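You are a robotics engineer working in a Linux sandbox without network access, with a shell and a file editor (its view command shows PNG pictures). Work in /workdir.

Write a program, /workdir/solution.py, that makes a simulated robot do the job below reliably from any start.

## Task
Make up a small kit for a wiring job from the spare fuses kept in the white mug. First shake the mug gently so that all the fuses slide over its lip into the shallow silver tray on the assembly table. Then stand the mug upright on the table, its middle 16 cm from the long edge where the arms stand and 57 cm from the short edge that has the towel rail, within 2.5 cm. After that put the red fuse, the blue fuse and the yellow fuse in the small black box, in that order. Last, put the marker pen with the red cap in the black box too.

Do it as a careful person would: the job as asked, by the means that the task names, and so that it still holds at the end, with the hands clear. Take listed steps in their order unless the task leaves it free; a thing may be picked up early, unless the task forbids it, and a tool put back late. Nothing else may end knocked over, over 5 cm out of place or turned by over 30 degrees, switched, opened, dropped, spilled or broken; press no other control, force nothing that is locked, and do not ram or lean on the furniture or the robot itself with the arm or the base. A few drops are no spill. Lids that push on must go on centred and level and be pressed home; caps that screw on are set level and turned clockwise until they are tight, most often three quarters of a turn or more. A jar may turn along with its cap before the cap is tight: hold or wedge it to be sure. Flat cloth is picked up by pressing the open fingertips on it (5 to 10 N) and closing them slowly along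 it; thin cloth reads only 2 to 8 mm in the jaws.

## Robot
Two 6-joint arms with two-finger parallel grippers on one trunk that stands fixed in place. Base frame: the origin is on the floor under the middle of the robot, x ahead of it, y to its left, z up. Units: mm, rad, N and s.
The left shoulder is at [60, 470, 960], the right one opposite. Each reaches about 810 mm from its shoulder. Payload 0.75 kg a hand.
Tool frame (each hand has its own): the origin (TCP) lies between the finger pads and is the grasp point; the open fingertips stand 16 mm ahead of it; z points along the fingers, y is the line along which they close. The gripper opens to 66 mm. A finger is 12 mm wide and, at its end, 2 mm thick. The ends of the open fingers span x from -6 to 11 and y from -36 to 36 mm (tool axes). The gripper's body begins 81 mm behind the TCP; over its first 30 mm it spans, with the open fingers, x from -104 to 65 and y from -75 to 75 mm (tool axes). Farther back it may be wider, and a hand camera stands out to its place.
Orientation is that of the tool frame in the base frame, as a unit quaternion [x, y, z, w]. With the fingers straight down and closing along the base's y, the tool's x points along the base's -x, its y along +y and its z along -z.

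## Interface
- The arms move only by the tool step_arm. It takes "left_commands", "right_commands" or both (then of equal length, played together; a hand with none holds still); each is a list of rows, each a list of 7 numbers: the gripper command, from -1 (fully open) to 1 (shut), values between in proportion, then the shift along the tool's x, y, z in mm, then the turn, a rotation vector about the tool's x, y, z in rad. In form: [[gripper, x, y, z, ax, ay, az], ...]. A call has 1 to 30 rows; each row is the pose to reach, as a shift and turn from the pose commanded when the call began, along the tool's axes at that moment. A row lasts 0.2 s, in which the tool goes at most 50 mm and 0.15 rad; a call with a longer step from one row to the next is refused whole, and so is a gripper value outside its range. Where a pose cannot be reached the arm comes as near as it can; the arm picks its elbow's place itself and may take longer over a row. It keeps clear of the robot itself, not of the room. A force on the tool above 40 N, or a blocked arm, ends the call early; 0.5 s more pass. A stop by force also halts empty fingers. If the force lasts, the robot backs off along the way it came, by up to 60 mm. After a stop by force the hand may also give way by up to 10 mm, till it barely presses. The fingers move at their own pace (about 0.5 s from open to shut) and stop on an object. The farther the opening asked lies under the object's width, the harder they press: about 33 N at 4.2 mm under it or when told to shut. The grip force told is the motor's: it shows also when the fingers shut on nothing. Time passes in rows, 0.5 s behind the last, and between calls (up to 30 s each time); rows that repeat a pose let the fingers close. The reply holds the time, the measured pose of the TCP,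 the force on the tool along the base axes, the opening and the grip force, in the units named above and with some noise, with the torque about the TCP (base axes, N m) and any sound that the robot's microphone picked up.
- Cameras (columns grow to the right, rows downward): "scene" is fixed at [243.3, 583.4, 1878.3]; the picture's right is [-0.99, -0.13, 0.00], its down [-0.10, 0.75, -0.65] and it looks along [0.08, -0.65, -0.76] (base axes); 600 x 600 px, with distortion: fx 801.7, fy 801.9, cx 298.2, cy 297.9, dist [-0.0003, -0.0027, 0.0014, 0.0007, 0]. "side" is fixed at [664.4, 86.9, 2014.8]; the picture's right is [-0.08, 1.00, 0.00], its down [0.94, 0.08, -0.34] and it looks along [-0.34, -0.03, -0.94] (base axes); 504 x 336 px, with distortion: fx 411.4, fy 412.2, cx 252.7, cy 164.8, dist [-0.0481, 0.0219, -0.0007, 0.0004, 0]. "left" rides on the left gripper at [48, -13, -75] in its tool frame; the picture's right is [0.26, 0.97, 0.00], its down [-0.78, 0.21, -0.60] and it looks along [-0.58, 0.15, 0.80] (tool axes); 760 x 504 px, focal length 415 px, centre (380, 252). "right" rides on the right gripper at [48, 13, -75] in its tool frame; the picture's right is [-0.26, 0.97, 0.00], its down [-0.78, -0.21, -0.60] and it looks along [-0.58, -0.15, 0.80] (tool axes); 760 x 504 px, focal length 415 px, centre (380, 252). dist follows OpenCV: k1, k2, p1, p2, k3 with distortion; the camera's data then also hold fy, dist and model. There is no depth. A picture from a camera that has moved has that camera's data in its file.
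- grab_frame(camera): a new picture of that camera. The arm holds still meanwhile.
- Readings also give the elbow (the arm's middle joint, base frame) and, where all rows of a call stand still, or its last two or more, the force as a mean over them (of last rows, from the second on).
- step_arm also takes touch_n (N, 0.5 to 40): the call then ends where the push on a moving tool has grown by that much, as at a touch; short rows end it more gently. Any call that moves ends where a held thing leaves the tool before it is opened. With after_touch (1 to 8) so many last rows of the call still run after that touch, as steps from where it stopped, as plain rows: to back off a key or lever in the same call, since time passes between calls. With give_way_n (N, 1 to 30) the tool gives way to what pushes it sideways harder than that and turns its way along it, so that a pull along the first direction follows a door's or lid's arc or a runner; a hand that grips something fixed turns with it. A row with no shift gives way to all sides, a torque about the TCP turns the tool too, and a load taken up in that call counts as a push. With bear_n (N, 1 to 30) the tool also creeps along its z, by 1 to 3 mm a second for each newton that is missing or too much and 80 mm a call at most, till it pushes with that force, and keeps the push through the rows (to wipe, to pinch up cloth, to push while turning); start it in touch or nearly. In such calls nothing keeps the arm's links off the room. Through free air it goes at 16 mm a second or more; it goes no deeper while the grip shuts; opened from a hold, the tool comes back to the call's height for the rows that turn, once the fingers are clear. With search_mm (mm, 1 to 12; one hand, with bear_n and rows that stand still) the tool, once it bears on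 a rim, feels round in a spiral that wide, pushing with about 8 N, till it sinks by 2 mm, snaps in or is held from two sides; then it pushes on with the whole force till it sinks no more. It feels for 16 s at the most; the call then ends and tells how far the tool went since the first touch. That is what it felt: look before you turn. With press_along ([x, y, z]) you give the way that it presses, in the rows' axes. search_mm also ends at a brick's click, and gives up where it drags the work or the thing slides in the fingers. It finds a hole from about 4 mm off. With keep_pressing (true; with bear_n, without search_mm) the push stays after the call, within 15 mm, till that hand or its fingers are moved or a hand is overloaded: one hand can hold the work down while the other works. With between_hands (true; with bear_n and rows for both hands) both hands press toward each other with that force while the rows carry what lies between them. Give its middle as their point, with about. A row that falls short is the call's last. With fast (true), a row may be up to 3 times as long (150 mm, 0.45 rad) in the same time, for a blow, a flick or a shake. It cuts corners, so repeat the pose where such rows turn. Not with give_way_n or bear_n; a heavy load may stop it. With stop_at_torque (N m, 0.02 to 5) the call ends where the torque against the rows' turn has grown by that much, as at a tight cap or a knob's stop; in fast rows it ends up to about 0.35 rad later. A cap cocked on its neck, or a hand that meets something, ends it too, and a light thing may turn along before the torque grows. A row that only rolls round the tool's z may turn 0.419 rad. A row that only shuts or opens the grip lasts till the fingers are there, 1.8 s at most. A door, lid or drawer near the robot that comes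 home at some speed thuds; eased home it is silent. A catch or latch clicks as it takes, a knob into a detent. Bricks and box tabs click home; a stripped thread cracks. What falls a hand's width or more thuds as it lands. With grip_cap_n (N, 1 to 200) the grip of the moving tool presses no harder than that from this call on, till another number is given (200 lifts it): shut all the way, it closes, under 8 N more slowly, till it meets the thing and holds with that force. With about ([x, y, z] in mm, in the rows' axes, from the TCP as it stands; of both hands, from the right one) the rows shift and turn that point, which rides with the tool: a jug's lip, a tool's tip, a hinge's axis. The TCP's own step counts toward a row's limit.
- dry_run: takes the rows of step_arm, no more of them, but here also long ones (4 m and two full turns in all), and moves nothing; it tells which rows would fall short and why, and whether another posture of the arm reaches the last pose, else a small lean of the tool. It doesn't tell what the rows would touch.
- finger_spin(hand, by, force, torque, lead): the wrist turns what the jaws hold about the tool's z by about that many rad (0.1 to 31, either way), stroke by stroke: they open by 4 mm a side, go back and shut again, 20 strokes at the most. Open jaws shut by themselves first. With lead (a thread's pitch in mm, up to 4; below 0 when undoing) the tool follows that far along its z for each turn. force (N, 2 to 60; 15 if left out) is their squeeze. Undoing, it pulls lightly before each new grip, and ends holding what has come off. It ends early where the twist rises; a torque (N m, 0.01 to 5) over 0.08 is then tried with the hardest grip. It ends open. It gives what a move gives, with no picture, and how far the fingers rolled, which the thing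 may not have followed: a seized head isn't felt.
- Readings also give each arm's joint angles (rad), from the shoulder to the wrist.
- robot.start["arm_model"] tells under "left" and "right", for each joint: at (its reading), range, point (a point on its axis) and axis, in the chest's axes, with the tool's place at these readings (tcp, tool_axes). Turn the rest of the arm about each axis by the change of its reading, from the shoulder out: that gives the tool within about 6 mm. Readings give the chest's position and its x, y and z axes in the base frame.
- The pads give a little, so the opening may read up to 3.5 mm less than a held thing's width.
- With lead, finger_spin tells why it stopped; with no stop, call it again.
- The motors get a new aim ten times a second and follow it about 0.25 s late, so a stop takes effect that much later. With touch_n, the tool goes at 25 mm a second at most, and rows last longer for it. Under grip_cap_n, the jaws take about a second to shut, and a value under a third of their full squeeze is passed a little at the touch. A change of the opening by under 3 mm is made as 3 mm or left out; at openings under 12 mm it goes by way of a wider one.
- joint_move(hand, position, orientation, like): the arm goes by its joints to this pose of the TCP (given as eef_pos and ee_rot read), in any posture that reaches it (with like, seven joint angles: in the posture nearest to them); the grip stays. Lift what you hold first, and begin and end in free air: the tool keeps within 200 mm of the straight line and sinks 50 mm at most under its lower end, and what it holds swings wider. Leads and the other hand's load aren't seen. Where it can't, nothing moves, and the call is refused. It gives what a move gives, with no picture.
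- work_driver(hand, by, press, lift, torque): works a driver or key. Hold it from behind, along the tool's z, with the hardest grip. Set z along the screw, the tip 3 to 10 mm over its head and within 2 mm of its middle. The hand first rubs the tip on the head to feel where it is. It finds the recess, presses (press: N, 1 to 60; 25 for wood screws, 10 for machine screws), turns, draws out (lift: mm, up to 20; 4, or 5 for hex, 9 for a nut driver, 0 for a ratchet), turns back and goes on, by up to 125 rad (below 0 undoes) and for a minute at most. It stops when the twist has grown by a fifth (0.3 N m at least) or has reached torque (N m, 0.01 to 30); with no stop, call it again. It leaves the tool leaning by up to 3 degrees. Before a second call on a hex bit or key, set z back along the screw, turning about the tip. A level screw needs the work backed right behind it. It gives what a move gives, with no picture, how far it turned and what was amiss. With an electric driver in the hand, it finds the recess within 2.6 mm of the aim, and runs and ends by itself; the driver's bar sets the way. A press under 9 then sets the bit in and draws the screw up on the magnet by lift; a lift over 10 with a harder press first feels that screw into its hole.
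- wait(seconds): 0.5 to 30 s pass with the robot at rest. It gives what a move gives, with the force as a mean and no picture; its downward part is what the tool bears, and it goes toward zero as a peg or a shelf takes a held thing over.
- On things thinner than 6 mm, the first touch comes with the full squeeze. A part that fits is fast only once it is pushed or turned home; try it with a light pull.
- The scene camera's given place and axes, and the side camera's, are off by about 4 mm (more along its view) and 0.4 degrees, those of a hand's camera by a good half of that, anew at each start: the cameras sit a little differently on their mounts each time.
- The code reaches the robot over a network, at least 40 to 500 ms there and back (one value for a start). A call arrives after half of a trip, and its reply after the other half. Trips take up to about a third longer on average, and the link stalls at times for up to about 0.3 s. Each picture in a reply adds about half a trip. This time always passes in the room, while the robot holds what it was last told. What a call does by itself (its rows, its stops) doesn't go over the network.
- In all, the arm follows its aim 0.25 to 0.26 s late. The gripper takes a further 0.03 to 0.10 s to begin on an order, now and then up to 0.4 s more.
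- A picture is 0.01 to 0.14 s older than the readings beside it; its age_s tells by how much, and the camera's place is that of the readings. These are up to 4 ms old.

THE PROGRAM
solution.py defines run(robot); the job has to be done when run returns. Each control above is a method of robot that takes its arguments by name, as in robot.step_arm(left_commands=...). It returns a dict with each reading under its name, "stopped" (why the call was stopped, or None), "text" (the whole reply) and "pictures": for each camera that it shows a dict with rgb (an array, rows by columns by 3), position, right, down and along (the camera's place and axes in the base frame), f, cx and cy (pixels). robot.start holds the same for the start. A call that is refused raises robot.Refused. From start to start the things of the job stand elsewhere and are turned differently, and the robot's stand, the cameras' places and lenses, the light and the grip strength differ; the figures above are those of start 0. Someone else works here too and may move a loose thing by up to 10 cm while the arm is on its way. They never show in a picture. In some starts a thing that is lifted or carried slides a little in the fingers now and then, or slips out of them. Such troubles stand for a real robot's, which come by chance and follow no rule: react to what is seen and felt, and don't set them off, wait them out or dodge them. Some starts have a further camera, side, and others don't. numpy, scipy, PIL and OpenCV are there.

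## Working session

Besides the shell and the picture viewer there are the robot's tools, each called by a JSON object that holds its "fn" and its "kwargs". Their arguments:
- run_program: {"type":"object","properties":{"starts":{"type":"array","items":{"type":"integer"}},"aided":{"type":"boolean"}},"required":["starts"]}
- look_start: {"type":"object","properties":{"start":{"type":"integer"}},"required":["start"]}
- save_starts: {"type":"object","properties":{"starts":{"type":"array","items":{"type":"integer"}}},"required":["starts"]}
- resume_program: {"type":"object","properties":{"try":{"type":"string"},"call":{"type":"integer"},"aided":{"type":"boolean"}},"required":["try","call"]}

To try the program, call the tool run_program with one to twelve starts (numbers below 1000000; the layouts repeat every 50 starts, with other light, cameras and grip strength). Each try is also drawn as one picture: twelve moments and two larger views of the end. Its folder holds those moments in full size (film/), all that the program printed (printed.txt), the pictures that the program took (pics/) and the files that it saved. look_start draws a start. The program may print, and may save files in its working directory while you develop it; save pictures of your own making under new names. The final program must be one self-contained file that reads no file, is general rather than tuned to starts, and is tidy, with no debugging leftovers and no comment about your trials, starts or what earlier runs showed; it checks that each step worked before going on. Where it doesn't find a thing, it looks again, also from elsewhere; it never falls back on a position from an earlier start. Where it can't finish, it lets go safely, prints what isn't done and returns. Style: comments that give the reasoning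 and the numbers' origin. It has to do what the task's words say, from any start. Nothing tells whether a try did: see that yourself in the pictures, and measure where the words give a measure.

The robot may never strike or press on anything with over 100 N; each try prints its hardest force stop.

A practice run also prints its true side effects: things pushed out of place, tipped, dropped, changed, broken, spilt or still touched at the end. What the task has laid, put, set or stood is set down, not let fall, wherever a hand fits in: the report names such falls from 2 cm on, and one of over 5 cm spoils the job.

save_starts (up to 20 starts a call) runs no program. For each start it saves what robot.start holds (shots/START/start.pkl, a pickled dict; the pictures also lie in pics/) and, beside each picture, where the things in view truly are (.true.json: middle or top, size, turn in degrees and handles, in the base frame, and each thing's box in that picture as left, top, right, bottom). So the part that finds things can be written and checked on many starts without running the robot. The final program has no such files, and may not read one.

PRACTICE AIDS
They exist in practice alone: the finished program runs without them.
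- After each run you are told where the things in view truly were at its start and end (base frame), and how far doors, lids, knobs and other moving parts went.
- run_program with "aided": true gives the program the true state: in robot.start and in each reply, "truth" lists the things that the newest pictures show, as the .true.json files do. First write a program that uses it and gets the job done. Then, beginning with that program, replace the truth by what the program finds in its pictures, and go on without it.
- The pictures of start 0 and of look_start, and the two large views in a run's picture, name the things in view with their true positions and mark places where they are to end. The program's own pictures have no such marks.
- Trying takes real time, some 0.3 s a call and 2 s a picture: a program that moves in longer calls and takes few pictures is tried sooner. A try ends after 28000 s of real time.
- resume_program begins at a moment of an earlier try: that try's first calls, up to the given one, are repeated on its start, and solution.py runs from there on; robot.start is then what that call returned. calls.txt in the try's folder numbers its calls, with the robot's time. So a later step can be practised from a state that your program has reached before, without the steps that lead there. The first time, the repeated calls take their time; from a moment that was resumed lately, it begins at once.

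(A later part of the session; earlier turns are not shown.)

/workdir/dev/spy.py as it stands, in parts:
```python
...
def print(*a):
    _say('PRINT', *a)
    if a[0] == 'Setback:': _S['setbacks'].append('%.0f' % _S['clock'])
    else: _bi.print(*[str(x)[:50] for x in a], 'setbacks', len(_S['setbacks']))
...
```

View /workdir/v/a.png

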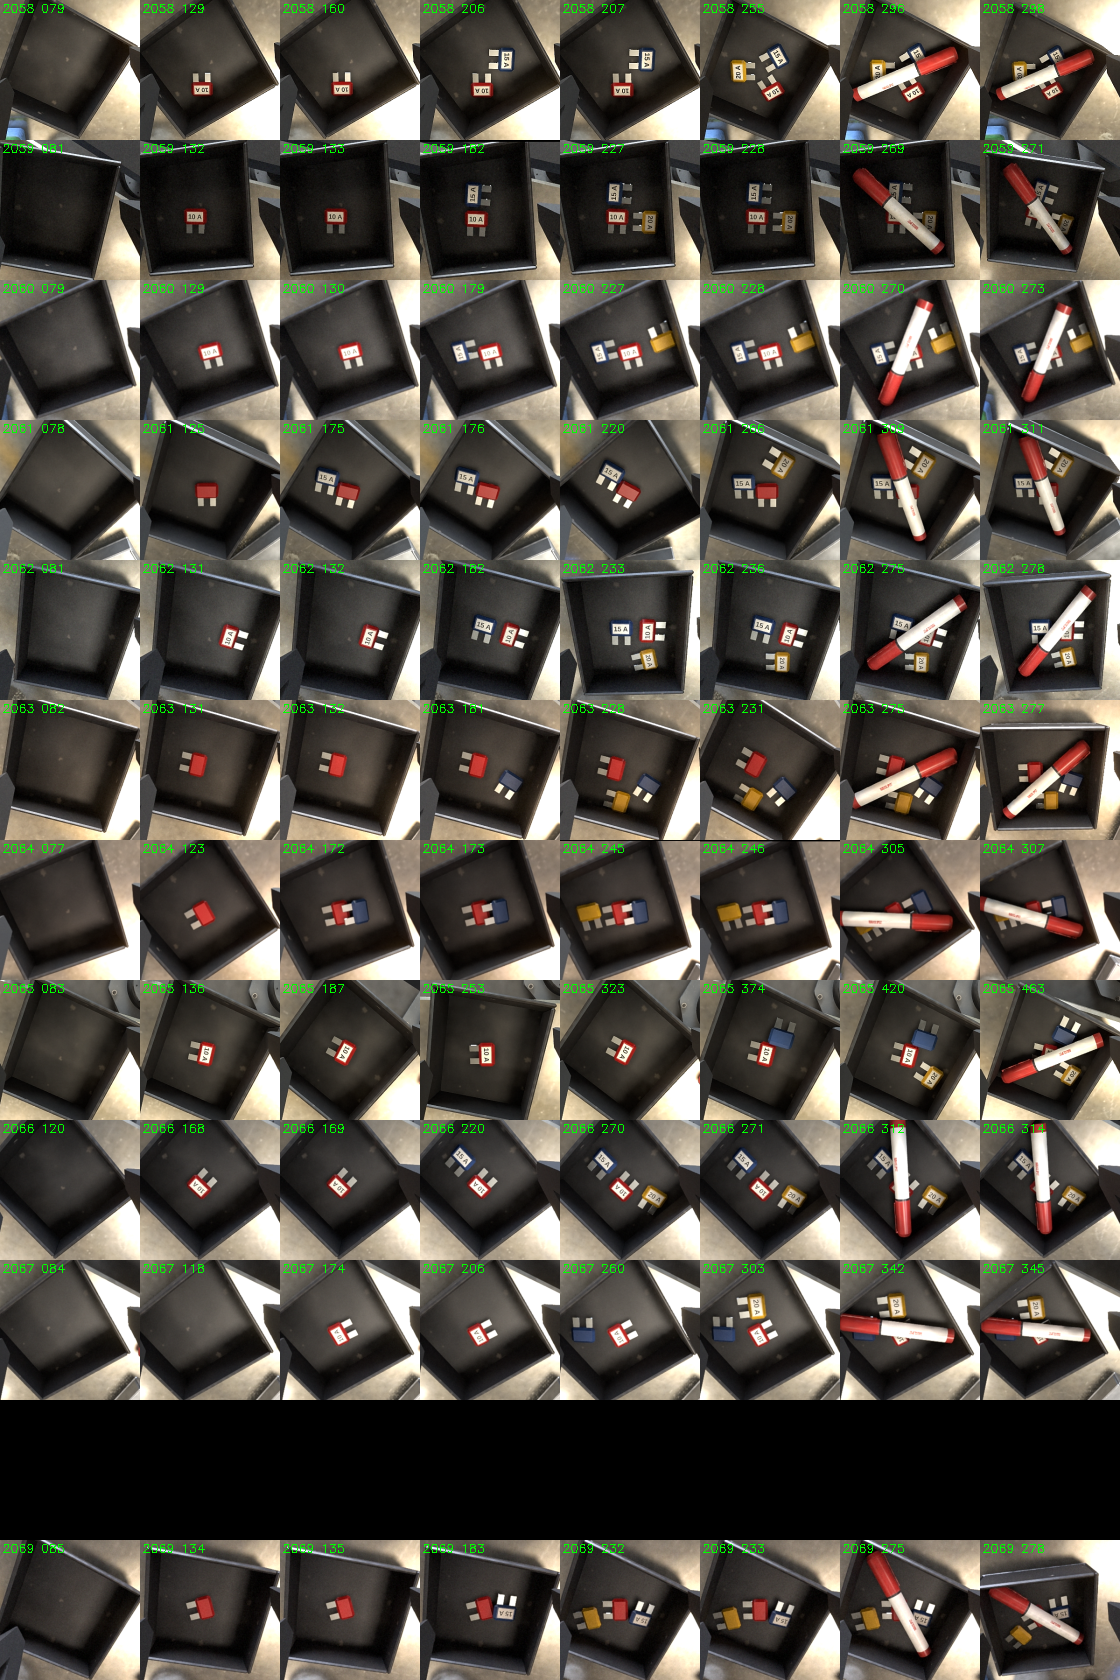

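{"fn": "run_program", "kwargs": {"starts": [2070,2071,2072,2073,2074,2075,2076,2077,2078,2079,2080,2081]}}

```text
start 2070: the program ran to its end; ended at 470 s after 239 calls; force stops 0; side effects: none; picture: runs/059_start2070/film.png
truly, at the start (base frame, mm): mug middle [362.0, 130.0, 967.0], turned -180.0 degrees; parts tray middle [430.0, -10.0, 935.0], turned -86.0 degrees; assembly table top [632.0, -223.0, 920.0], turned -90.0 degrees; fuse middle [382.0, 118.0, 931.0], turned -90.0 degrees; parts tray middle [361.0, -321.0, 947.0], turned 5.0 degrees; fuse middle [382.0, 143.0, 936.0], turned -90.0 degrees; fuse middle [382.0, 145.0, 943.0], turned -98.0 degrees; marker pen middle [263.0, 22.0, 929.0], turned 100.0 degrees; sponge middle [535.0, -400.0, 936.0]; spanner middle [525.0, 20.0, 923.0], turned -86.0 degrees; fuel injector middle [525.0, -170.0, 995.0], turned -90.0 degrees; piston middle [620.0, -280.0, 972.0], turned -70.0 degrees; radiator cap middle [520.0, 435.0, 935.0], turned -10.0 degrees; test port plug middle [650.0, 75.0, 973.0], turned -90.0 degrees; fitted oil filter middle [650.0, -10.0, 1028.0], turned -90.0 degrees
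truly, at the end (base frame, mm): mug middle [369.0, 120.0, 967.0], turned -172.0 degrees; parts tray middle [435.0, -8.0, 935.0], turned -87.0 degrees; assembly table top [632.0, -223.0, 920.0], turned -90.0 degrees; fuse middle [372.0, -329.0, 928.0], turned 116.0 degrees; parts tray middle [374.0, -327.0, 947.0], turned 3.0 degrees; fuse middle [411.0, -344.0, 928.0], turned 67.0 degrees; fuse middle [403.0, -303.0, 928.0], turned -38.0 degrees; marker pen middle [377.0, -328.0, 941.0], turned 49.0 degrees; radiator cap middle [520.0, 435.0, 935.0], turned -10.0 degrees; cap tester pump handle middle [606.0, 520.0, 1063.0], turned to -0.0 degrees (shut 0.0, open 35.0); sponge middle [535.0, -400.0, 936.0]; cap tester bleed button middle [584.0, 564.0, 941.0], slid to -0.0 (shut 0.0, open 6.0); fuel injector middle [525.0, -170.0, 995.0], turned -90.0 degrees; piston middle [620.0, -280.0, 972.0], turned -70.0 degrees; radiator cap middle [670.0, 435.0, 935.0], turned 10.0 degrees; cap tester clamp middle [690.0, 635.0, 1044.0], turned to -80.0 degrees (shut -80.0, open 0.0)
truly, parts that move: cap tester pump handle turns from 0 (shut) to 35 (open) degrees: -0 at the start, -0 to -0 on the way, -0 at the end; cap tester bleed button slides from 0 (shut) to 6 (open) mm: -0 at the start, -0 to -0 on the way, -0 at the end; cap tester clamp turns from -80 (shut) to 0 (open) degrees: -80 at the start, -80 to -80 on the way, -80 at the end; ring filer crank turns from 0 (shut) to 360 (open) degrees: 0 at the start, 0 to 0 on the way, 0 at the end
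All done.

start 2071: the program ran to its end; ended at 500 s after 250 calls; force stops 0; side effects: none; picture: runs/059_start2071/film.png
truly, at the start (base frame, mm): mug middle [412.0, 130.0, 967.0], turned -180.0 degrees; parts tray middle [439.0, -65.0, 935.0], turned -88.0 degrees; assembly table top [682.0, -223.0, 920.0], turned -90.0 degrees; fuse middle [432.0, 118.0, 931.0], turned -90.0 degrees; parts tray middle [421.0, -260.0, 947.0], turned -4.0 degrees; fuse middle [432.0, 143.0, 936.0], turned -90.0 degrees; fuse middle [432.0, 145.0, 943.0], turned -98.0 degrees; marker pen middle [317.0, -14.0, 929.0], turned -99.0 degrees; sponge middle [585.0, -400.0, 936.0]; spanner middle [575.0, 20.0, 923.0], turned -86.0 degrees; fuel injector middle [575.0, -170.0, 995.0], turned -90.0 degrees
truly, at the end (base frame, mm): mug middle [419.0, 120.0, 967.0], turned -173.0 degrees; parts tray middle [439.0, -60.0, 935.0], turned -88.0 degrees; assembly table top [682.0, -223.0, 920.0], turned -90.0 degrees; fuse middle [435.0, -261.0, 928.0], turned -87.0 degrees; parts tray middle [421.0, -260.0, 947.0], turned -4.0 degrees; fuse middle [387.0, -264.0, 928.0], turned -89.0 degrees; fuse middle [415.0, -228.0, 928.0], turned -178.0 degrees; marker pen middle [420.0, -260.0, 941.0], turned -138.0 degrees; radiator cap middle [570.0, 435.0, 935.0], turned -10.0 degrees; sponge middle [585.0, -400.0, 936.0]; cap tester pump handle middle [656.0, 520.0, 1063.0], turned to -0.0 degrees (shut 0.0, open 35.0); cap tester bleed button middle [634.0, 564.0, 941.0], slid to -0.0 (shut 0.0, open 6.0); fuel injector middle [575.0, -170.0, 995.0], turned -90.0 degrees
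truly, parts that move: cap tester pump handle turns from 0 (shut) to 35 (open) degrees: -0 at the start, -0 to -0 on the way, -0 at the end; cap tester bleed button slides from 0 (shut) to 6 (open) mm: -0 at the start, -0 to -0 on the way, -0 at the end; ring filer crank turns from 0 (shut) to 360 (open) degrees: 0 at the start, 0 to 0 on the way, 0 at the end
All done.

start 2072: the program ran to its end; ended at 534 s after 272 calls; force stops 0; side effects: none; picture: runs/059_start2072/film.png
truly, at the start (base frame, mm): mug middle [412.0, 130.0, 967.0], turned -180.0 degrees; parts tray middle [449.0, -18.0, 935.0], turned 67.0 degrees; fuse middle [432.0, 118.0, 931.0], turned -90.0 degrees; parts tray middle [337.0, -212.0, 947.0], turned 90.0 degrees; fuse middle [432.0, 143.0, 936.0], turned -90.0 degrees; fuse middle [432.0, 145.0, 943.0], turned -98.0 degrees; marker pen middle [292.0, -20.0, 929.0], turned 74.0 degrees; sponge middle [585.0, -400.0, 936.0]; spanner middle [575.0, 20.0, 923.0], turned -86.0 degrees; fuel injector middle [575.0, -170.0, 995.0], turned -90.0 degrees
truly, at the end (base frame, mm): mug middle [419.0, 126.0, 967.0], turned -164.0 degrees; parts tray middle [453.0, -18.0, 935.0], turned 68.0 degrees; fuse middle [345.0, -217.0, 928.0], turned -119.0 degrees; parts tray middle [337.0, -212.0, 947.0], turned 90.0 degrees; fuse middle [326.0, -177.0, 928.0], turned 14.0 degrees; fuse middle [332.0, -251.0, 928.0], turned -90.0 degrees; marker pen middle [343.0, -212.0, 941.0], turned 49.0 degrees; radiator cap middle [570.0, 435.0, 935.0], turned -10.0 degrees; sponge middle [585.0, -400.0, 936.0]; fuel injector middle [575.0, -170.0, 995.0], turned -90.0 degrees
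truly, parts that move: cap tester pump handle turns from 0 (shut) to 35 (open) degrees: -0 at the start, -0 to -0 on the way, -0 at the end; cap tester bleed button slides from 0 (shut) to 6 (open) mm: -0 at the start, -0 to -0 on the way, -0 at the end; ring filer crank turns from 0 (shut) to 360 (open) degrees: 0 at the start, 0 to 0 on the way, 0 at the end
All done.

start 2073: the program ran to its end; ended at 490 s after 239 calls; force stops 0; side effects: none; picture: runs/059_start2073/film.png
truly, at the start (base frame, mm): mug middle [462.0, 130.0, 967.0], turned -180.0 degrees; parts tray middle [486.0, -21.0, 935.0], turned -131.0 degrees; assembly table top [732.0, -223.0, 920.0], turned -90.0 degrees; fuse middle [482.0, 118.0, 931.0], turned -90.0 degrees; parts tray middle [394.0, -325.0, 947.0], turned -74.0 degrees; fuse middle [482.0, 145.0, 943.0], turned -98.0 degrees; marker pen middle [351.0, -25.0, 929.0], turned 76.0 degrees; sponge middle [635.0, -400.0, 936.0]
truly, at the end (base frame, mm): mug middle [469.0, 119.0, 967.0], turned -172.0 degrees; parts tray middle [489.0, -19.0, 935.0], turned -131.0 degrees; assembly table top [732.0, -223.0, 920.0], turned -90.0 degrees; fuse middle [411.0, -317.0, 928.0], turned -78.0 degrees; parts tray middle [402.0, -324.0, 947.0], turned -74.0 degrees; fuse middle [412.0, -355.0, 928.0], turned -161.0 degrees; fuse middle [371.0, -320.0, 928.0], turned -84.0 degrees; marker pen middle [400.0, -326.0, 941.0], turned 64.0 degrees; radiator cap middle [620.0, 435.0, 935.0], turned -10.0 degrees; sponge middle [635.0, -400.0, 936.0]; cap tester pump handle middle [706.0, 520.0, 1063.0], turned to -0.0 degrees (shut 0.0, open 35.0)
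truly, parts that move: cap tester pump handle turns from 0 (shut) to 35 (open) degrees: -0 at the start, -0 to -0 on the way, -0 at the end; cap tester bleed button slides from 0 (shut) to 6 (open) mm: -0 at the start, -0 to -0 on the way, -0 at the end; ring filer crank turns from 0 (shut) to 360 (open) degrees: 0 at the start, 0 to 0 on the way, 0 at the end
All done.

start 2074: the program ran to its end; ended at 628 s after 291 calls; force stops 0; side effects: none; picture: runs/059_start2074/film.png
truly, at the start (base frame, mm): mug middle [362.0, 180.0, 967.0], turned -180.0 degrees; parts tray middle [413.0, -85.0, 935.0], turned -86.0 degrees; assembly table top [632.0, -173.0, 920.0], turned -90.0 degrees; fuse middle [382.0, 168.0, 931.0], turned -90.0 degrees; parts tray middle [332.0, -273.0, 947.0], turned 127.0 degrees; fuse middle [382.0, 193.0, 936.0], turned -90.0 degrees; fuse middle [382.0, 195.0, 943.0], turned -98.0 degrees; marker pen middle [266.0, 52.0, 929.0], turned -76.0 degrees; sponge middle [535.0, -350.0, 936.0]; spanner middle [525.0, 70.0, 923.0], turned -86.0 degrees; radiator cap middle [520.0, 485.0, 935.0], turned -10.0 degrees; piston middle [620.0, -230.0, 972.0], turned -70.0 degrees; test port plug middle [650.0, 125.0, 973.0], turned -90.0 degrees; fitted oil filter middle [650.0, 40.0, 1028.0], turned -90.0 degrees
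truly, at the end (base frame, mm): mug middle [367.0, 170.0, 967.0], turned -167.0 degrees; parts tray middle [414.0, -84.0, 935.0], turned -86.0 degrees; assembly table top [632.0, -173.0, 920.0], turned -90.0 degrees; fuse middle [337.0, -276.0, 928.0], turned -58.0 degrees; parts tray middle [335.0, -276.0, 947.0], turned 125.0 degrees; fuse middle [349.0, -303.0, 928.0], turned 122.0 degrees; fuse middle [309.0, -258.0, 932.0], turned -133.0 degrees; marker pen middle [338.0, -274.0, 941.0], turned -96.0 degrees; radiator cap middle [520.0, 485.0, 935.0], turned -10.0 degrees; cap tester pump handle middle [606.0, 570.0, 1063.0], turned to -0.0 degrees (shut 0.0, open 35.0); sponge middle [535.0, -350.0, 936.0]; cap tester bleed button middle [584.0, 614.0, 941.0], slid to -0.0 (shut 0.0, open 6.0); radiator cap middle [670.0, 485.0, 935.0], turned 10.0 degrees; piston middle [620.0, -230.0, 972.0], turned -70.0 degrees
truly, parts that move: cap tester pump handle turns from 0 (shut) to 35 (open) degrees: -0 at the start, -0 to -0 on the way, -0 at the end; cap tester bleed button slides from 0 (shut) to 6 (open) mm: -0 at the start, -0 to -0 on the way, -0 at the end; ring filer crank turns from 0 (shut) to 360 (open) degrees: 0 at the start, 0 to 0 on the way, 0 at the end
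All done.

start 2075: the program ran to its end; ended at 533 s after 262 calls; force stops 0; side effects: none; picture: runs/059_start2075/film.png
truly, at the start (base frame, mm): mug middle [462.0, 80.0, 967.0], turned -180.0 degrees; parts tray middle [496.0, -81.0, 935.0], turned -170.0 degrees; assembly table top [732.0, -272.0, 920.0], turned -90.0 degrees; fuse middle [482.0, 68.0, 931.0], turned -90.0 degrees; parts tray middle [489.0, -282.0, 947.0], turned -30.0 degrees; fuse middle [482.0, 95.0, 943.0], turned -98.0 degrees; marker pen middle [345.0, -116.0, 929.0], turned -68.0 degrees; radiator cap middle [620.0, 385.0, 935.0], turned -10.0 degrees; sponge middle [635.0, -450.0, 936.0]; cap tester pump handle middle [706.0, 470.0, 1063.0], turned to -0.0 degrees (shut 0.0, open 35.0); cap tester bleed button middle [684.0, 514.0, 941.0], slid to -0.0 (shut 0.0, open 6.0); fuel injector middle [625.0, -220.0, 995.0], turned -90.0 degrees
truly, at the end (base frame, mm): mug middle [465.0, 72.0, 967.0], turned -171.0 degrees; parts tray middle [496.0, -81.0, 935.0], turned -170.0 degrees; assembly table top [732.0, -272.0, 920.0], turned -90.0 degrees; fuse middle [482.0, -282.0, 928.0], turned -109.0 degrees; parts tray middle [488.0, -285.0, 947.0], turned -30.0 degrees; fuse middle [501.0, -323.0, 928.0], turned 25.0 degrees; fuse middle [526.0, -275.0, 928.0], turned -70.0 degrees; marker pen middle [485.0, -285.0, 941.0], turned -74.0 degrees; radiator cap middle [620.0, 385.0, 935.0], turned -10.0 degrees; sponge middle [635.0, -450.0, 936.0]; cap tester pump handle middle [706.0, 470.0, 1063.0], turned to -0.0 degrees (shut 0.0, open 35.0); fuel injector middle [625.0, -220.0, 995.0], turned -90.0 degrees; cap tester bleed button middle [684.0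, 514.0, 941.0], slid to -0.0 (shut 0.0, open 6.0)
truly, parts that move: cap tester pump handle turns from 0 (shut) to 35 (open) degrees: -0 at the start, -0 to -0 on the way, -0 at the end; cap tester bleed button slides from 0 (shut) to 6 (open) mm: -0 at the start, -0 to -0 on the way, -0 at the end; ring filer crank turns from 0 (shut) to 360 (open) degrees: 0 at the start, 0 to 0 on the way, 0 at the end
All done.

start 2076: the program ran to its end; ended at 564 s after 276 calls; force stops 0; side effects: none; picture: runs/059_start2076/film.png
truly, at the start (base frame, mm): mug middle [362.0, 180.0, 967.0], turned -180.0 degrees; parts tray middle [389.0, 13.0, 935.0], turned 69.0 degrees; assembly table top [632.0, -173.0, 920.0], turned -90.0 degrees; fuse middle [382.0, 168.0, 931.0], turned -90.0 degrees; parts tray middle [385.0, -188.0, 947.0], turned 141.0 degrees; fuse middle [382.0, 193.0, 936.0], turned -90.0 degrees; fuse middle [382.0, 195.0, 943.0], turned -98.0 degrees; marker pen middle [263.0, -8.0, 929.0], turned -109.0 degrees; sponge middle [535.0, -350.0, 936.0]; radiator cap middle [520.0, 485.0, 935.0], turned -10.0 degrees; spanner middle [525.0, 70.0, 923.0], turned -86.0 degrees; test port plug middle [650.0, 125.0, 973.0], turned -90.0 degrees; piston middle [620.0, -230.0, 972.0], turned -70.0 degrees; cap tester pump handle middle [606.0, 570.0, 1063.0], turned to -0.0 degrees (shut 0.0, open 35.0)
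truly, at the end (base frame, mm): mug middle [366.0, 175.0, 967.0], turned -147.0 degrees; parts tray middle [391.0, 15.0, 935.0], turned 69.0 degrees; assembly table top [632.0, -173.0, 920.0], turned -90.0 degrees; fuse middle [381.0, -192.0, 928.0], turned -131.0 degrees; parts tray middle [384.0, -190.0, 947.0], turned 141.0 degrees; fuse middle [406.0, -219.0, 928.0], turned -137.0 degrees; fuse middle [377.0, -152.0, 928.0], turned 8.0 degrees; marker pen middle [383.0, -190.0, 941.0], turned -178.0 degrees; radiator cap middle [520.0, 485.0, 935.0], turned -10.0 degrees; sponge middle [535.0, -350.0, 936.0]; radiator cap middle [670.0, 485.0, 935.0], turned 10.0 degrees; piston middle [620.0, -230.0, 972.0], turned -70.0 degrees
truly, parts that move: cap tester pump handle turns from 0 (shut) to 35 (open) degrees: -0 at the start, -0 to -0 on the way, -0 at the end; cap tester bleed button slides from 0 (shut) to 6 (open) mm: -0 at the start, -0 to -0 on the way, -0 at the end; ring filer crank turns from 0 (shut) to 360 (open) degrees: 0 at the start, 0 to 0 on the way, 0 at the end
All done.

start 2077: the program ran to its end; ended at 1078 s after 438 calls; force stops 0; side effects: none; picture: runs/059_start2077/film.png
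truly, at the start (base frame, mm): mug middle [412.0, 230.0, 967.0], turned -180.0 degrees; parts tray middle [467.0, 59.0, 935.0], turned 79.0 degrees; assembly table top [682.0, -123.0, 920.0], turned -90.0 degrees; fuse middle [432.0, 218.0, 931.0], turned -90.0 degrees; parts tray middle [380.0, -161.0, 947.0], turned -147.0 degrees; fuse middle [432.0, 243.0, 936.0], turned -90.0 degrees; fuse middle [432.0, 245.0, 943.0], turned -98.0 degrees; marker pen middle [306.0, 60.0, 929.0], turned 51.0 degrees; sponge middle [585.0, -300.0, 936.0]; spanner middle [575.0, 120.0, 923.0], turned -86.0 degrees
truly, at the end (base frame, mm): mug middle [419.0, 214.0, 967.0], turned -154.0 degrees; parts tray middle [453.0, 51.0, 935.0], turned 79.0 degrees; assembly table top [682.0, -123.0, 920.0], turned -90.0 degrees; fuse middle [393.0, -167.0, 928.0], turned 113.0 degrees; parts tray middle [379.0, -164.0, 947.0], turned -148.0 degrees; fuse middle [354.0, -148.0, 928.0], turned 55.0 degrees; fuse middle [399.0, -130.0, 932.0], turned -18.0 degrees; marker pen middle [382.0, -167.0, 941.0], turned -3.0 degrees; radiator cap middle [570.0, 535.0, 935.0], turned -10.0 degrees; sponge middle [585.0, -300.0, 936.0]; cap tester pump handle middle [656.0, 620.0, 1063.0], turned to -0.0 degrees (shut 0.0, open 35.0); cap tester bleed button middle [634.0, 664.0, 941.0], slid to -0.0 (shut 0.0, open 6.0)
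truly, parts that move: cap tester pump handle turns from 0 (shut) to 35 (open) degrees: -0 at the start, -0 to -0 on the way, -0 at the end; cap tester bleed button slides from 0 (shut) to 6 (open) mm: -0 at the start, -0 to -0 on the way, -0 at the end; ring filer crank turns from 0 (shut) to 360 (open) degrees: 0 at the start, 0 to 0 on the way, 0 at the end
Setback: the fingers didn't close on the red fuse alone
Setback: a finger landed beside the red fuse on something else
All done.

start 2078: the program ran to its end; ended at 627 s after 317 calls; force stops 0; side effects: none; picture: runs/059_start2078/film.png
truly, at the start (base frame, mm): mug middle [462.0, 130.0, 967.0], turned -180.0 degrees; parts tray middle [507.0, -15.0, 935.0], turned -72.0 degrees; assembly table top [732.0, -223.0, 920.0], turned -90.0 degrees; fuse middle [482.0, 118.0, 931.0], turned -90.0 degrees; parts tray middle [485.0, -349.0, 947.0], turned 79.0 degrees; fuse middle [482.0, 143.0, 936.0], turned -90.0 degrees; fuse middle [482.0, 145.0, 943.0], turned -98.0 degrees; marker pen middle [358.0, -117.0, 929.0], turned 65.0 degrees; radiator cap middle [620.0, 435.0, 935.0], turned -10.0 degrees; sponge middle [635.0, -400.0, 936.0]; cap tester pump handle middle [706.0, 520.0, 1063.0], turned to -0.0 degrees (shut 0.0, open 35.0)
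truly, at the end (base frame, mm): mug middle [465.0, 123.0, 967.0], turned -169.0 degrees; parts tray middle [508.0, -12.0, 935.0], turned -71.0 degrees; assembly table top [732.0, -223.0, 920.0], turned -90.0 degrees; fuse middle [492.0, -349.0, 928.0], turned -103.0 degrees; parts tray middle [483.0, -350.0, 947.0], turned 79.0 degrees; fuse middle [477.0, -312.0, 940.0], turned -157.0 degrees; fuse middle [483.0, -390.0, 928.0], turned 87.0 degrees; marker pen middle [485.0, -346.0, 941.0], turned 37.0 degrees; radiator cap middle [620.0, 435.0, 935.0], turned -10.0 degrees; sponge middle [635.0, -400.0, 936.0]
truly, parts that move: cap tester pump handle turns from 0 (shut) to 35 (open) degrees: -0 at the start, -0 to -0 on the way, -0 at the end; cap tester bleed button slides from 0 (shut) to 6 (open) mm: -0 at the start, -0 to -0 on the way, -0 at the end; ring filer crank turns from 0 (shut) to 360 (open) degrees: 0 at the start, 0 to 0 on the way, 0 at the end
All done.

start 2079: the program ran to its end; ended at 475 s after 248 calls; force stops 0; side effects: none; picture: runs/059_start2079/film.png
truly, at the start (base frame, mm): mug middle [412.0, 80.0, 967.0], turned -180.0 degrees; parts tray middle [425.0, -65.0, 935.0], turned 71.0 degrees; assembly table top [682.0, -272.0, 920.0], turned -90.0 degrees; fuse middle [432.0, 68.0, 931.0], turned -90.0 degrees; parts tray middle [393.0, -351.0, 947.0], turned -59.0 degrees; fuse middle [432.0, 95.0, 943.0], turned -98.0 degrees; marker pen middle [320.0, -100.0, 929.0], turned -90.0 degrees; cap tester pump handle middle [656.0, 470.0, 1063.0], turned to -0.0 degrees (shut 0.0, open 35.0); radiator cap middle [570.0, 385.0, 935.0], turned -10.0 degrees; fuel injector middle [575.0, -220.0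, 995.0], turned -90.0 degrees; cap tester bleed button middle [634.0, 514.0, 941.0], slid to -0.0 (shut 0.0, open 6.0); spanner middle [575.0, -30.0, 923.0], turned -86.0 degrees
truly, at the end (base frame, mm): mug middle [417.0, 79.0, 967.0], turned -166.0 degrees; parts tray middle [430.0, -61.0, 935.0], turned 71.0 degrees; assembly table top [682.0, -272.0, 920.0], turned -90.0 degrees; fuse middle [399.0, -344.0, 928.0], turned 112.0 degrees; parts tray middle [403.0, -339.0, 947.0], turned -60.0 degrees; fuse middle [438.0, -343.0, 928.0], turned -67.0 degrees; fuse middle [385.0, -314.0, 928.0], turned 129.0 degrees; marker pen middle [402.0, -343.0, 941.0], turned -99.0 degrees; sponge middle [585.0, -450.0, 936.0]; radiator cap middle [570.0, 385.0, 935.0], turned -10.0 degrees; cap tester pump handle middle [656.0, 470.0, 1063.0], turned to -0.0 degrees (shut 0.0, open 35.0); cap tester bleed button middle [634.0, 514.0, 941.0], slid to -0.0 (shut 0.0, open 6.0); fuel injector middle [575.0, -220.0, 995.0], turned -90.0 degrees; piston middle [670.0, -330.0, 972.0], turned -70.0 degrees
truly, parts that move: cap tester pump handle turns from 0 (shut) to 35 (open) degrees: -0 at the start, -0 to -0 on the way, -0 at the end; cap tester bleed button slides from 0 (shut) to 6 (open) mm: -0 at the start, -0 to -0 on the way, -0 at the end; ring filer crank turns from 0 (shut) to 360 (open) degrees: 0 at the start, 0 to 0 on the way, 0 at the end
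All done.

start 2080: the program ran to its end; ended at 1510 s after 669 calls; force stops 0; side effects: none; picture: runs/059_start2080/film.png
truly, at the start (base frame, mm): mug middle [462.0, 130.0, 967.0], turned -180.0 degrees; parts tray middle [496.0, -25.0, 935.0], turned 174.0 degrees; assembly table top [732.0, -223.0, 920.0], turned -90.0 degrees; fuse middle [482.0, 118.0, 931.0], turned -90.0 degrees; parts tray middle [433.0, -213.0, 947.0], turned -87.0 degrees; fuse middle [482.0, 143.0, 936.0], turned -90.0 degrees; fuse middle [482.0, 145.0, 943.0], turned -98.0 degrees; marker pen middle [360.0, -7.0, 929.0], turned -97.0 degrees; sponge middle [635.0, -400.0, 936.0]
truly, at the end (base frame, mm): mug middle [468.0, 120.0, 967.0], turned -141.0 degrees; parts tray middle [486.0, -48.0, 935.0], turned 153.0 degrees; assembly table top [732.0, -223.0, 920.0], turned -90.0 degrees; fuse middle [423.0, -241.0, 928.0], turned 98.0 degrees; parts tray middle [422.0, -226.0, 947.0], turned -92.0 degrees; fuse middle [441.0, -182.0, 928.0], turned -100.0 degrees; fuse middle [383.0, -228.0, 928.0], turned 6.0 degrees; marker pen middle [418.0, -230.0, 941.0], turned -133.0 degrees; radiator cap middle [620.0, 435.0, 935.0], turned -10.0 degrees; sponge middle [635.0, -400.0, 936.0]; cap tester pump handle middle [706.0, 520.0, 1063.0], turned to -0.0 degrees (shut 0.0, open 35.0)
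truly, parts that move: cap tester pump handle turns from 0 (shut) to 35 (open) degrees: -0 at the start, -0 to -0 on the way, -0 at the end; cap tester bleed button slides from 0 (shut) to 6 (open) mm: -0 at the start, -0 to -0 on the way, -0 at the end; ring filer crank turns from 0 (shut) to 360 (open) degrees: 0 at the start, 0 to 0 on the way, 0 at the end
Setback: a finger landed beside the yellow fuse on something else
Setback: the fingers didn't close on the yellow fuse alone
Setback: the fingers didn't close on the yellow fuse alone
Setback: the fingers didn't close on the yellow fuse alone
Setback: there is no safe way to get at the yellow fuse
Setback: the fingers didn't close on the yellow fuse alone
All done.

start 2081: the program ran to its end; ended at 504 s after 242 calls; force stops 0; side effects: none; picture: runs/059_start2081/film.png
truly, at the start (base frame, mm): mug middle [462.0, 80.0, 967.0], turned 180.0 degrees; parts tray middle [495.0, -46.0, 935.0], turned -3.0 degrees; assembly table top [732.0, -273.0, 920.0], turned -90.0 degrees; fuse middle [482.0, 68.0, 931.0], turned -90.0 degrees; parts tray middle [443.0, -386.0, 947.0], turned -3.0 degrees; fuse middle [482.0, 95.0, 943.0], turned -98.0 degrees; marker pen middle [359.0, -191.0, 929.0], turned -66.0 degrees; radiator cap middle [620.0, 385.0, 935.0], turned -10.0 degrees; cap tester pump handle middle [706.0, 470.0, 1063.0], turned to -0.0 degrees (shut 0.0, open 35.0); fuel injector middle [625.0, -220.0, 995.0], turned -90.0 degrees
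truly, at the end (base frame, mm): mug middle [463.0, 95.0, 967.0], turned 157.0 degrees; parts tray middle [493.0, -36.0, 935.0], turned -5.0 degrees; assembly table top [732.0, -273.0, 920.0], turned -90.0 degrees; fuse middle [448.0, -393.0, 928.0], turned 173.0 degrees; parts tray middle [445.0, -388.0, 947.0], turned -3.0 degrees; fuse middle [451.0, -355.0, 928.0], turned 173.0 degrees; fuse middle [483.0, -402.0, 928.0], turned 159.0 degrees; marker pen middle [446.0, -389.0, 941.0], turned -146.0 degrees; sponge middle [635.0, -450.0, 936.0]; radiator cap middle [620.0, 385.0, 935.0], turned -10.0 degrees; cap tester pump handle middle [706.0, 470.0, 1063.0], turned to -0.0 degrees (shut 0.0, open 35.0); fuel injector middle [625.0, -220.0, 995.0], turned -90.0 degrees
truly, parts that move: cap tester pump handle turns from 0 (shut) to 35 (open) degrees: -0 at the start, -0 to -0 on the way, -0 at the end; cap tester bleed button slides from 0 (shut) to 6 (open) mm: -0 at the start, -0 to -0 on the way, -0 at the end; ring filer crank turns from 0 (shut) to 360 (open) degrees: 0 at the start, 0 to 0 on the way, 0 at the end
All done.
```

```bash
cd /workdir; python dev/order.py 059; python - <<'E'
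import numpy as np
# end middle, yaw, table top
R={2070:(369,120,-172,632,-223),2071:(419,120,-173,682,-223),2072:(419,126,-164,682,-223),2073:(469,119,-172,732,-223),2074:(367,170,-167,632,-173),2075:(465,72,-171,732,-272),2076:(366,175,-147,632,-173),2077:(419,214,-154,682,-123),2078:(465,123,-169,732,-223),2079:(417,79,-166,682,-272),2080:(468,120,-141,732,-223),2081:(463,95,157,732,-273)}
for k,(x,y,a,tx,ty) in R.items():
    g=np.array([tx-412+160, ty+923-570]); m=np.array([x,y]); ax=m-19*np.array([np.cos(np.radians(a)),np.sin(np.radians(a))])
    print(k,'axis off %.0f'%np.linalg.norm(ax-g),'middle incl. handle off %.0f'%np.linalg.norm(m-g))
E
```

```text
/workdir/runs/059_start2070 has 9
/workdir/runs/059_start2071 has 9
/workdir/runs/059_start2072 has 10
/workdir/runs/059_start2073 has 9
/workdir/runs/059_start2074 has 9
/workdir/runs/059_start2075 has 10
/workdir/runs/059_start2076 has 10
/workdir/runs/059_start2077 has 15
/workdir/runs/059_start2078 has 11
/workdir/runs/059_start2079 has 9
/workdir/runs/059_start2080 has 24
/workdir/runs/059_start2081 has 9
2070 axis off 11 middle incl. handle off 15
2071 axis off 11 middle incl. handle off 15
2072 axis off 7 middle incl. handle off 12
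2073 axis off 11 middle incl. handle off 16
2074 axis off 8 middle incl. handle off 16
2075 axis off 7 middle incl. handle off 17
2076 axis off 6 middle incl. handle off 15
2077 axis off 10 middle incl. handle off 19
2078 axis off 5 middle incl. handle off 17
2079 axis off 6 middle incl. handle off 13
2080 axis off 3 middle incl. handle off 16
2081 axis off 8 middle incl. handle off 23
```

View /workdir/v/a.png

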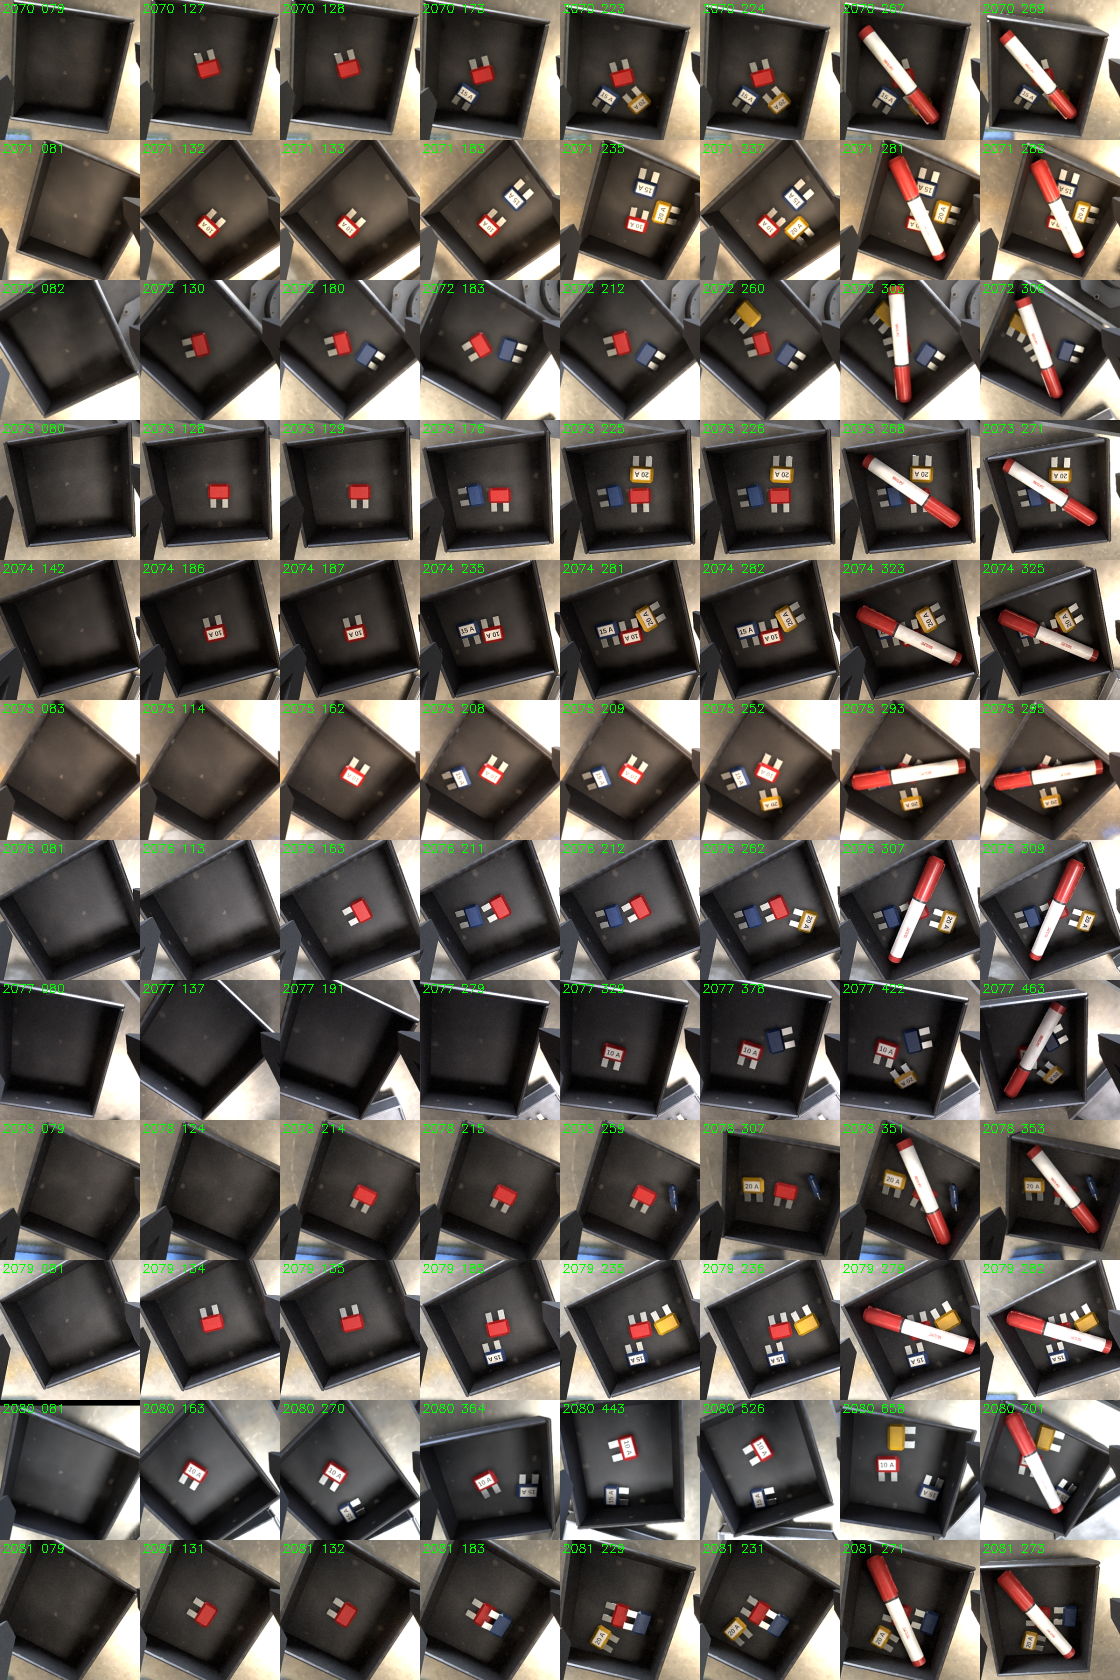

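```bash
cd /workdir; cat dev/ms.py; ls runs/059_start2080/pics | grep png | sed 's/.png//' | tr '\n' ' '; cat runs/059_start2080/printed.txt
```

```text
import sys
from PIL import Image, ImageDraw
run=sys.argv[1]; cols=int(sys.argv[2]); sc=float(sys.argv[3]); names=sys.argv[4:]
import glob
ims=[]
for n in names:
    f=glob.glob(f'/workdir/runs/{run}/pics/{int(n):03d}_*.png')[0]
    im=Image.open(f).convert('RGB'); im=im.resize((int(im.width*sc),int(im.height*sc)))
    ImageDraw.Draw(im).text((4,4),n,fill=(255,255,0)); ims.append(im)
w=max(i.width for i in ims); h=max(i.height for i in ims)
out=Image.new('RGB',(w*cols,h*((len(ims)+cols-1)//cols)))
for k,i in enumerate(ims): out.paste(i,(w*(k%cols),h*(k//cols)))
out.save('/workdir/v/a.png')
000_left 000_right 000_scene 000_side 002_scene 003_side 004_scene 007_left 009_left 012_scene 013_scene 015_left 020_left 023_left 034_left 039_scene 041_scene 043_scene 045_scene 047_scene 053_left 076_right 079_scene 081_right 084_right 087_right 091_right 094_right 109_right 111_right 116_right 118_right 132_right 135_right 137_right 138_right 161_right 163_right 165_right 170_right 172_right 194_right 196_right 201_right 203_right 217_right 220_right 222_right 223_right 245_right 246_right 248_right 253_right 255_right 270_right 272_right 274_right 278_right 281_right 297_right 299_right 301_right 305_right 312_right 314_right 332_right 334_right 336_right 341_right 346_right 348_right 364_right 366_right 368_right 373_right 375_right 377_right 381_right 383_right 401_right 403_right 405_right 409_right 412_right 422_right 424_right 443_right 445_right 447_right 451_right 453_right 470_right 472_right 476_right 479_right 498_right 500_right 505_right 507_right 526_right 528_right 533_right 535_right 555_right 557_right 561_right 564_right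 584_right 586_right 590_right 592_right 613_right 615_right 619_right 621_right 637_right 639_right 658_right 660_right 662_right 667_right 669_right 680_right 682_right 699_right 701_right 703_right 708_right 710_right 722_scene Setback: a finger landed beside the yellow fuse on something else
Setback: the fingers didn't close on the yellow fuse alone
Setback: the fingers didn't close on the yellow fuse alone
Setback: the fingers didn't close on the yellow fuse alone
Setback: there is no safe way to get at the yellow fuse
Setback: the fingers didn't close on the yellow fuse alone
All done.
```

```bash
cd /workdir; python dev/ms.py 059_start2080 5 0.42 84 165 248 274 281 301 314 336 348 368 383 405 424 447 453 472 479 500 507 528 535 557 564 586 592 615 621 660 680 722
```

```text
(no output)
```

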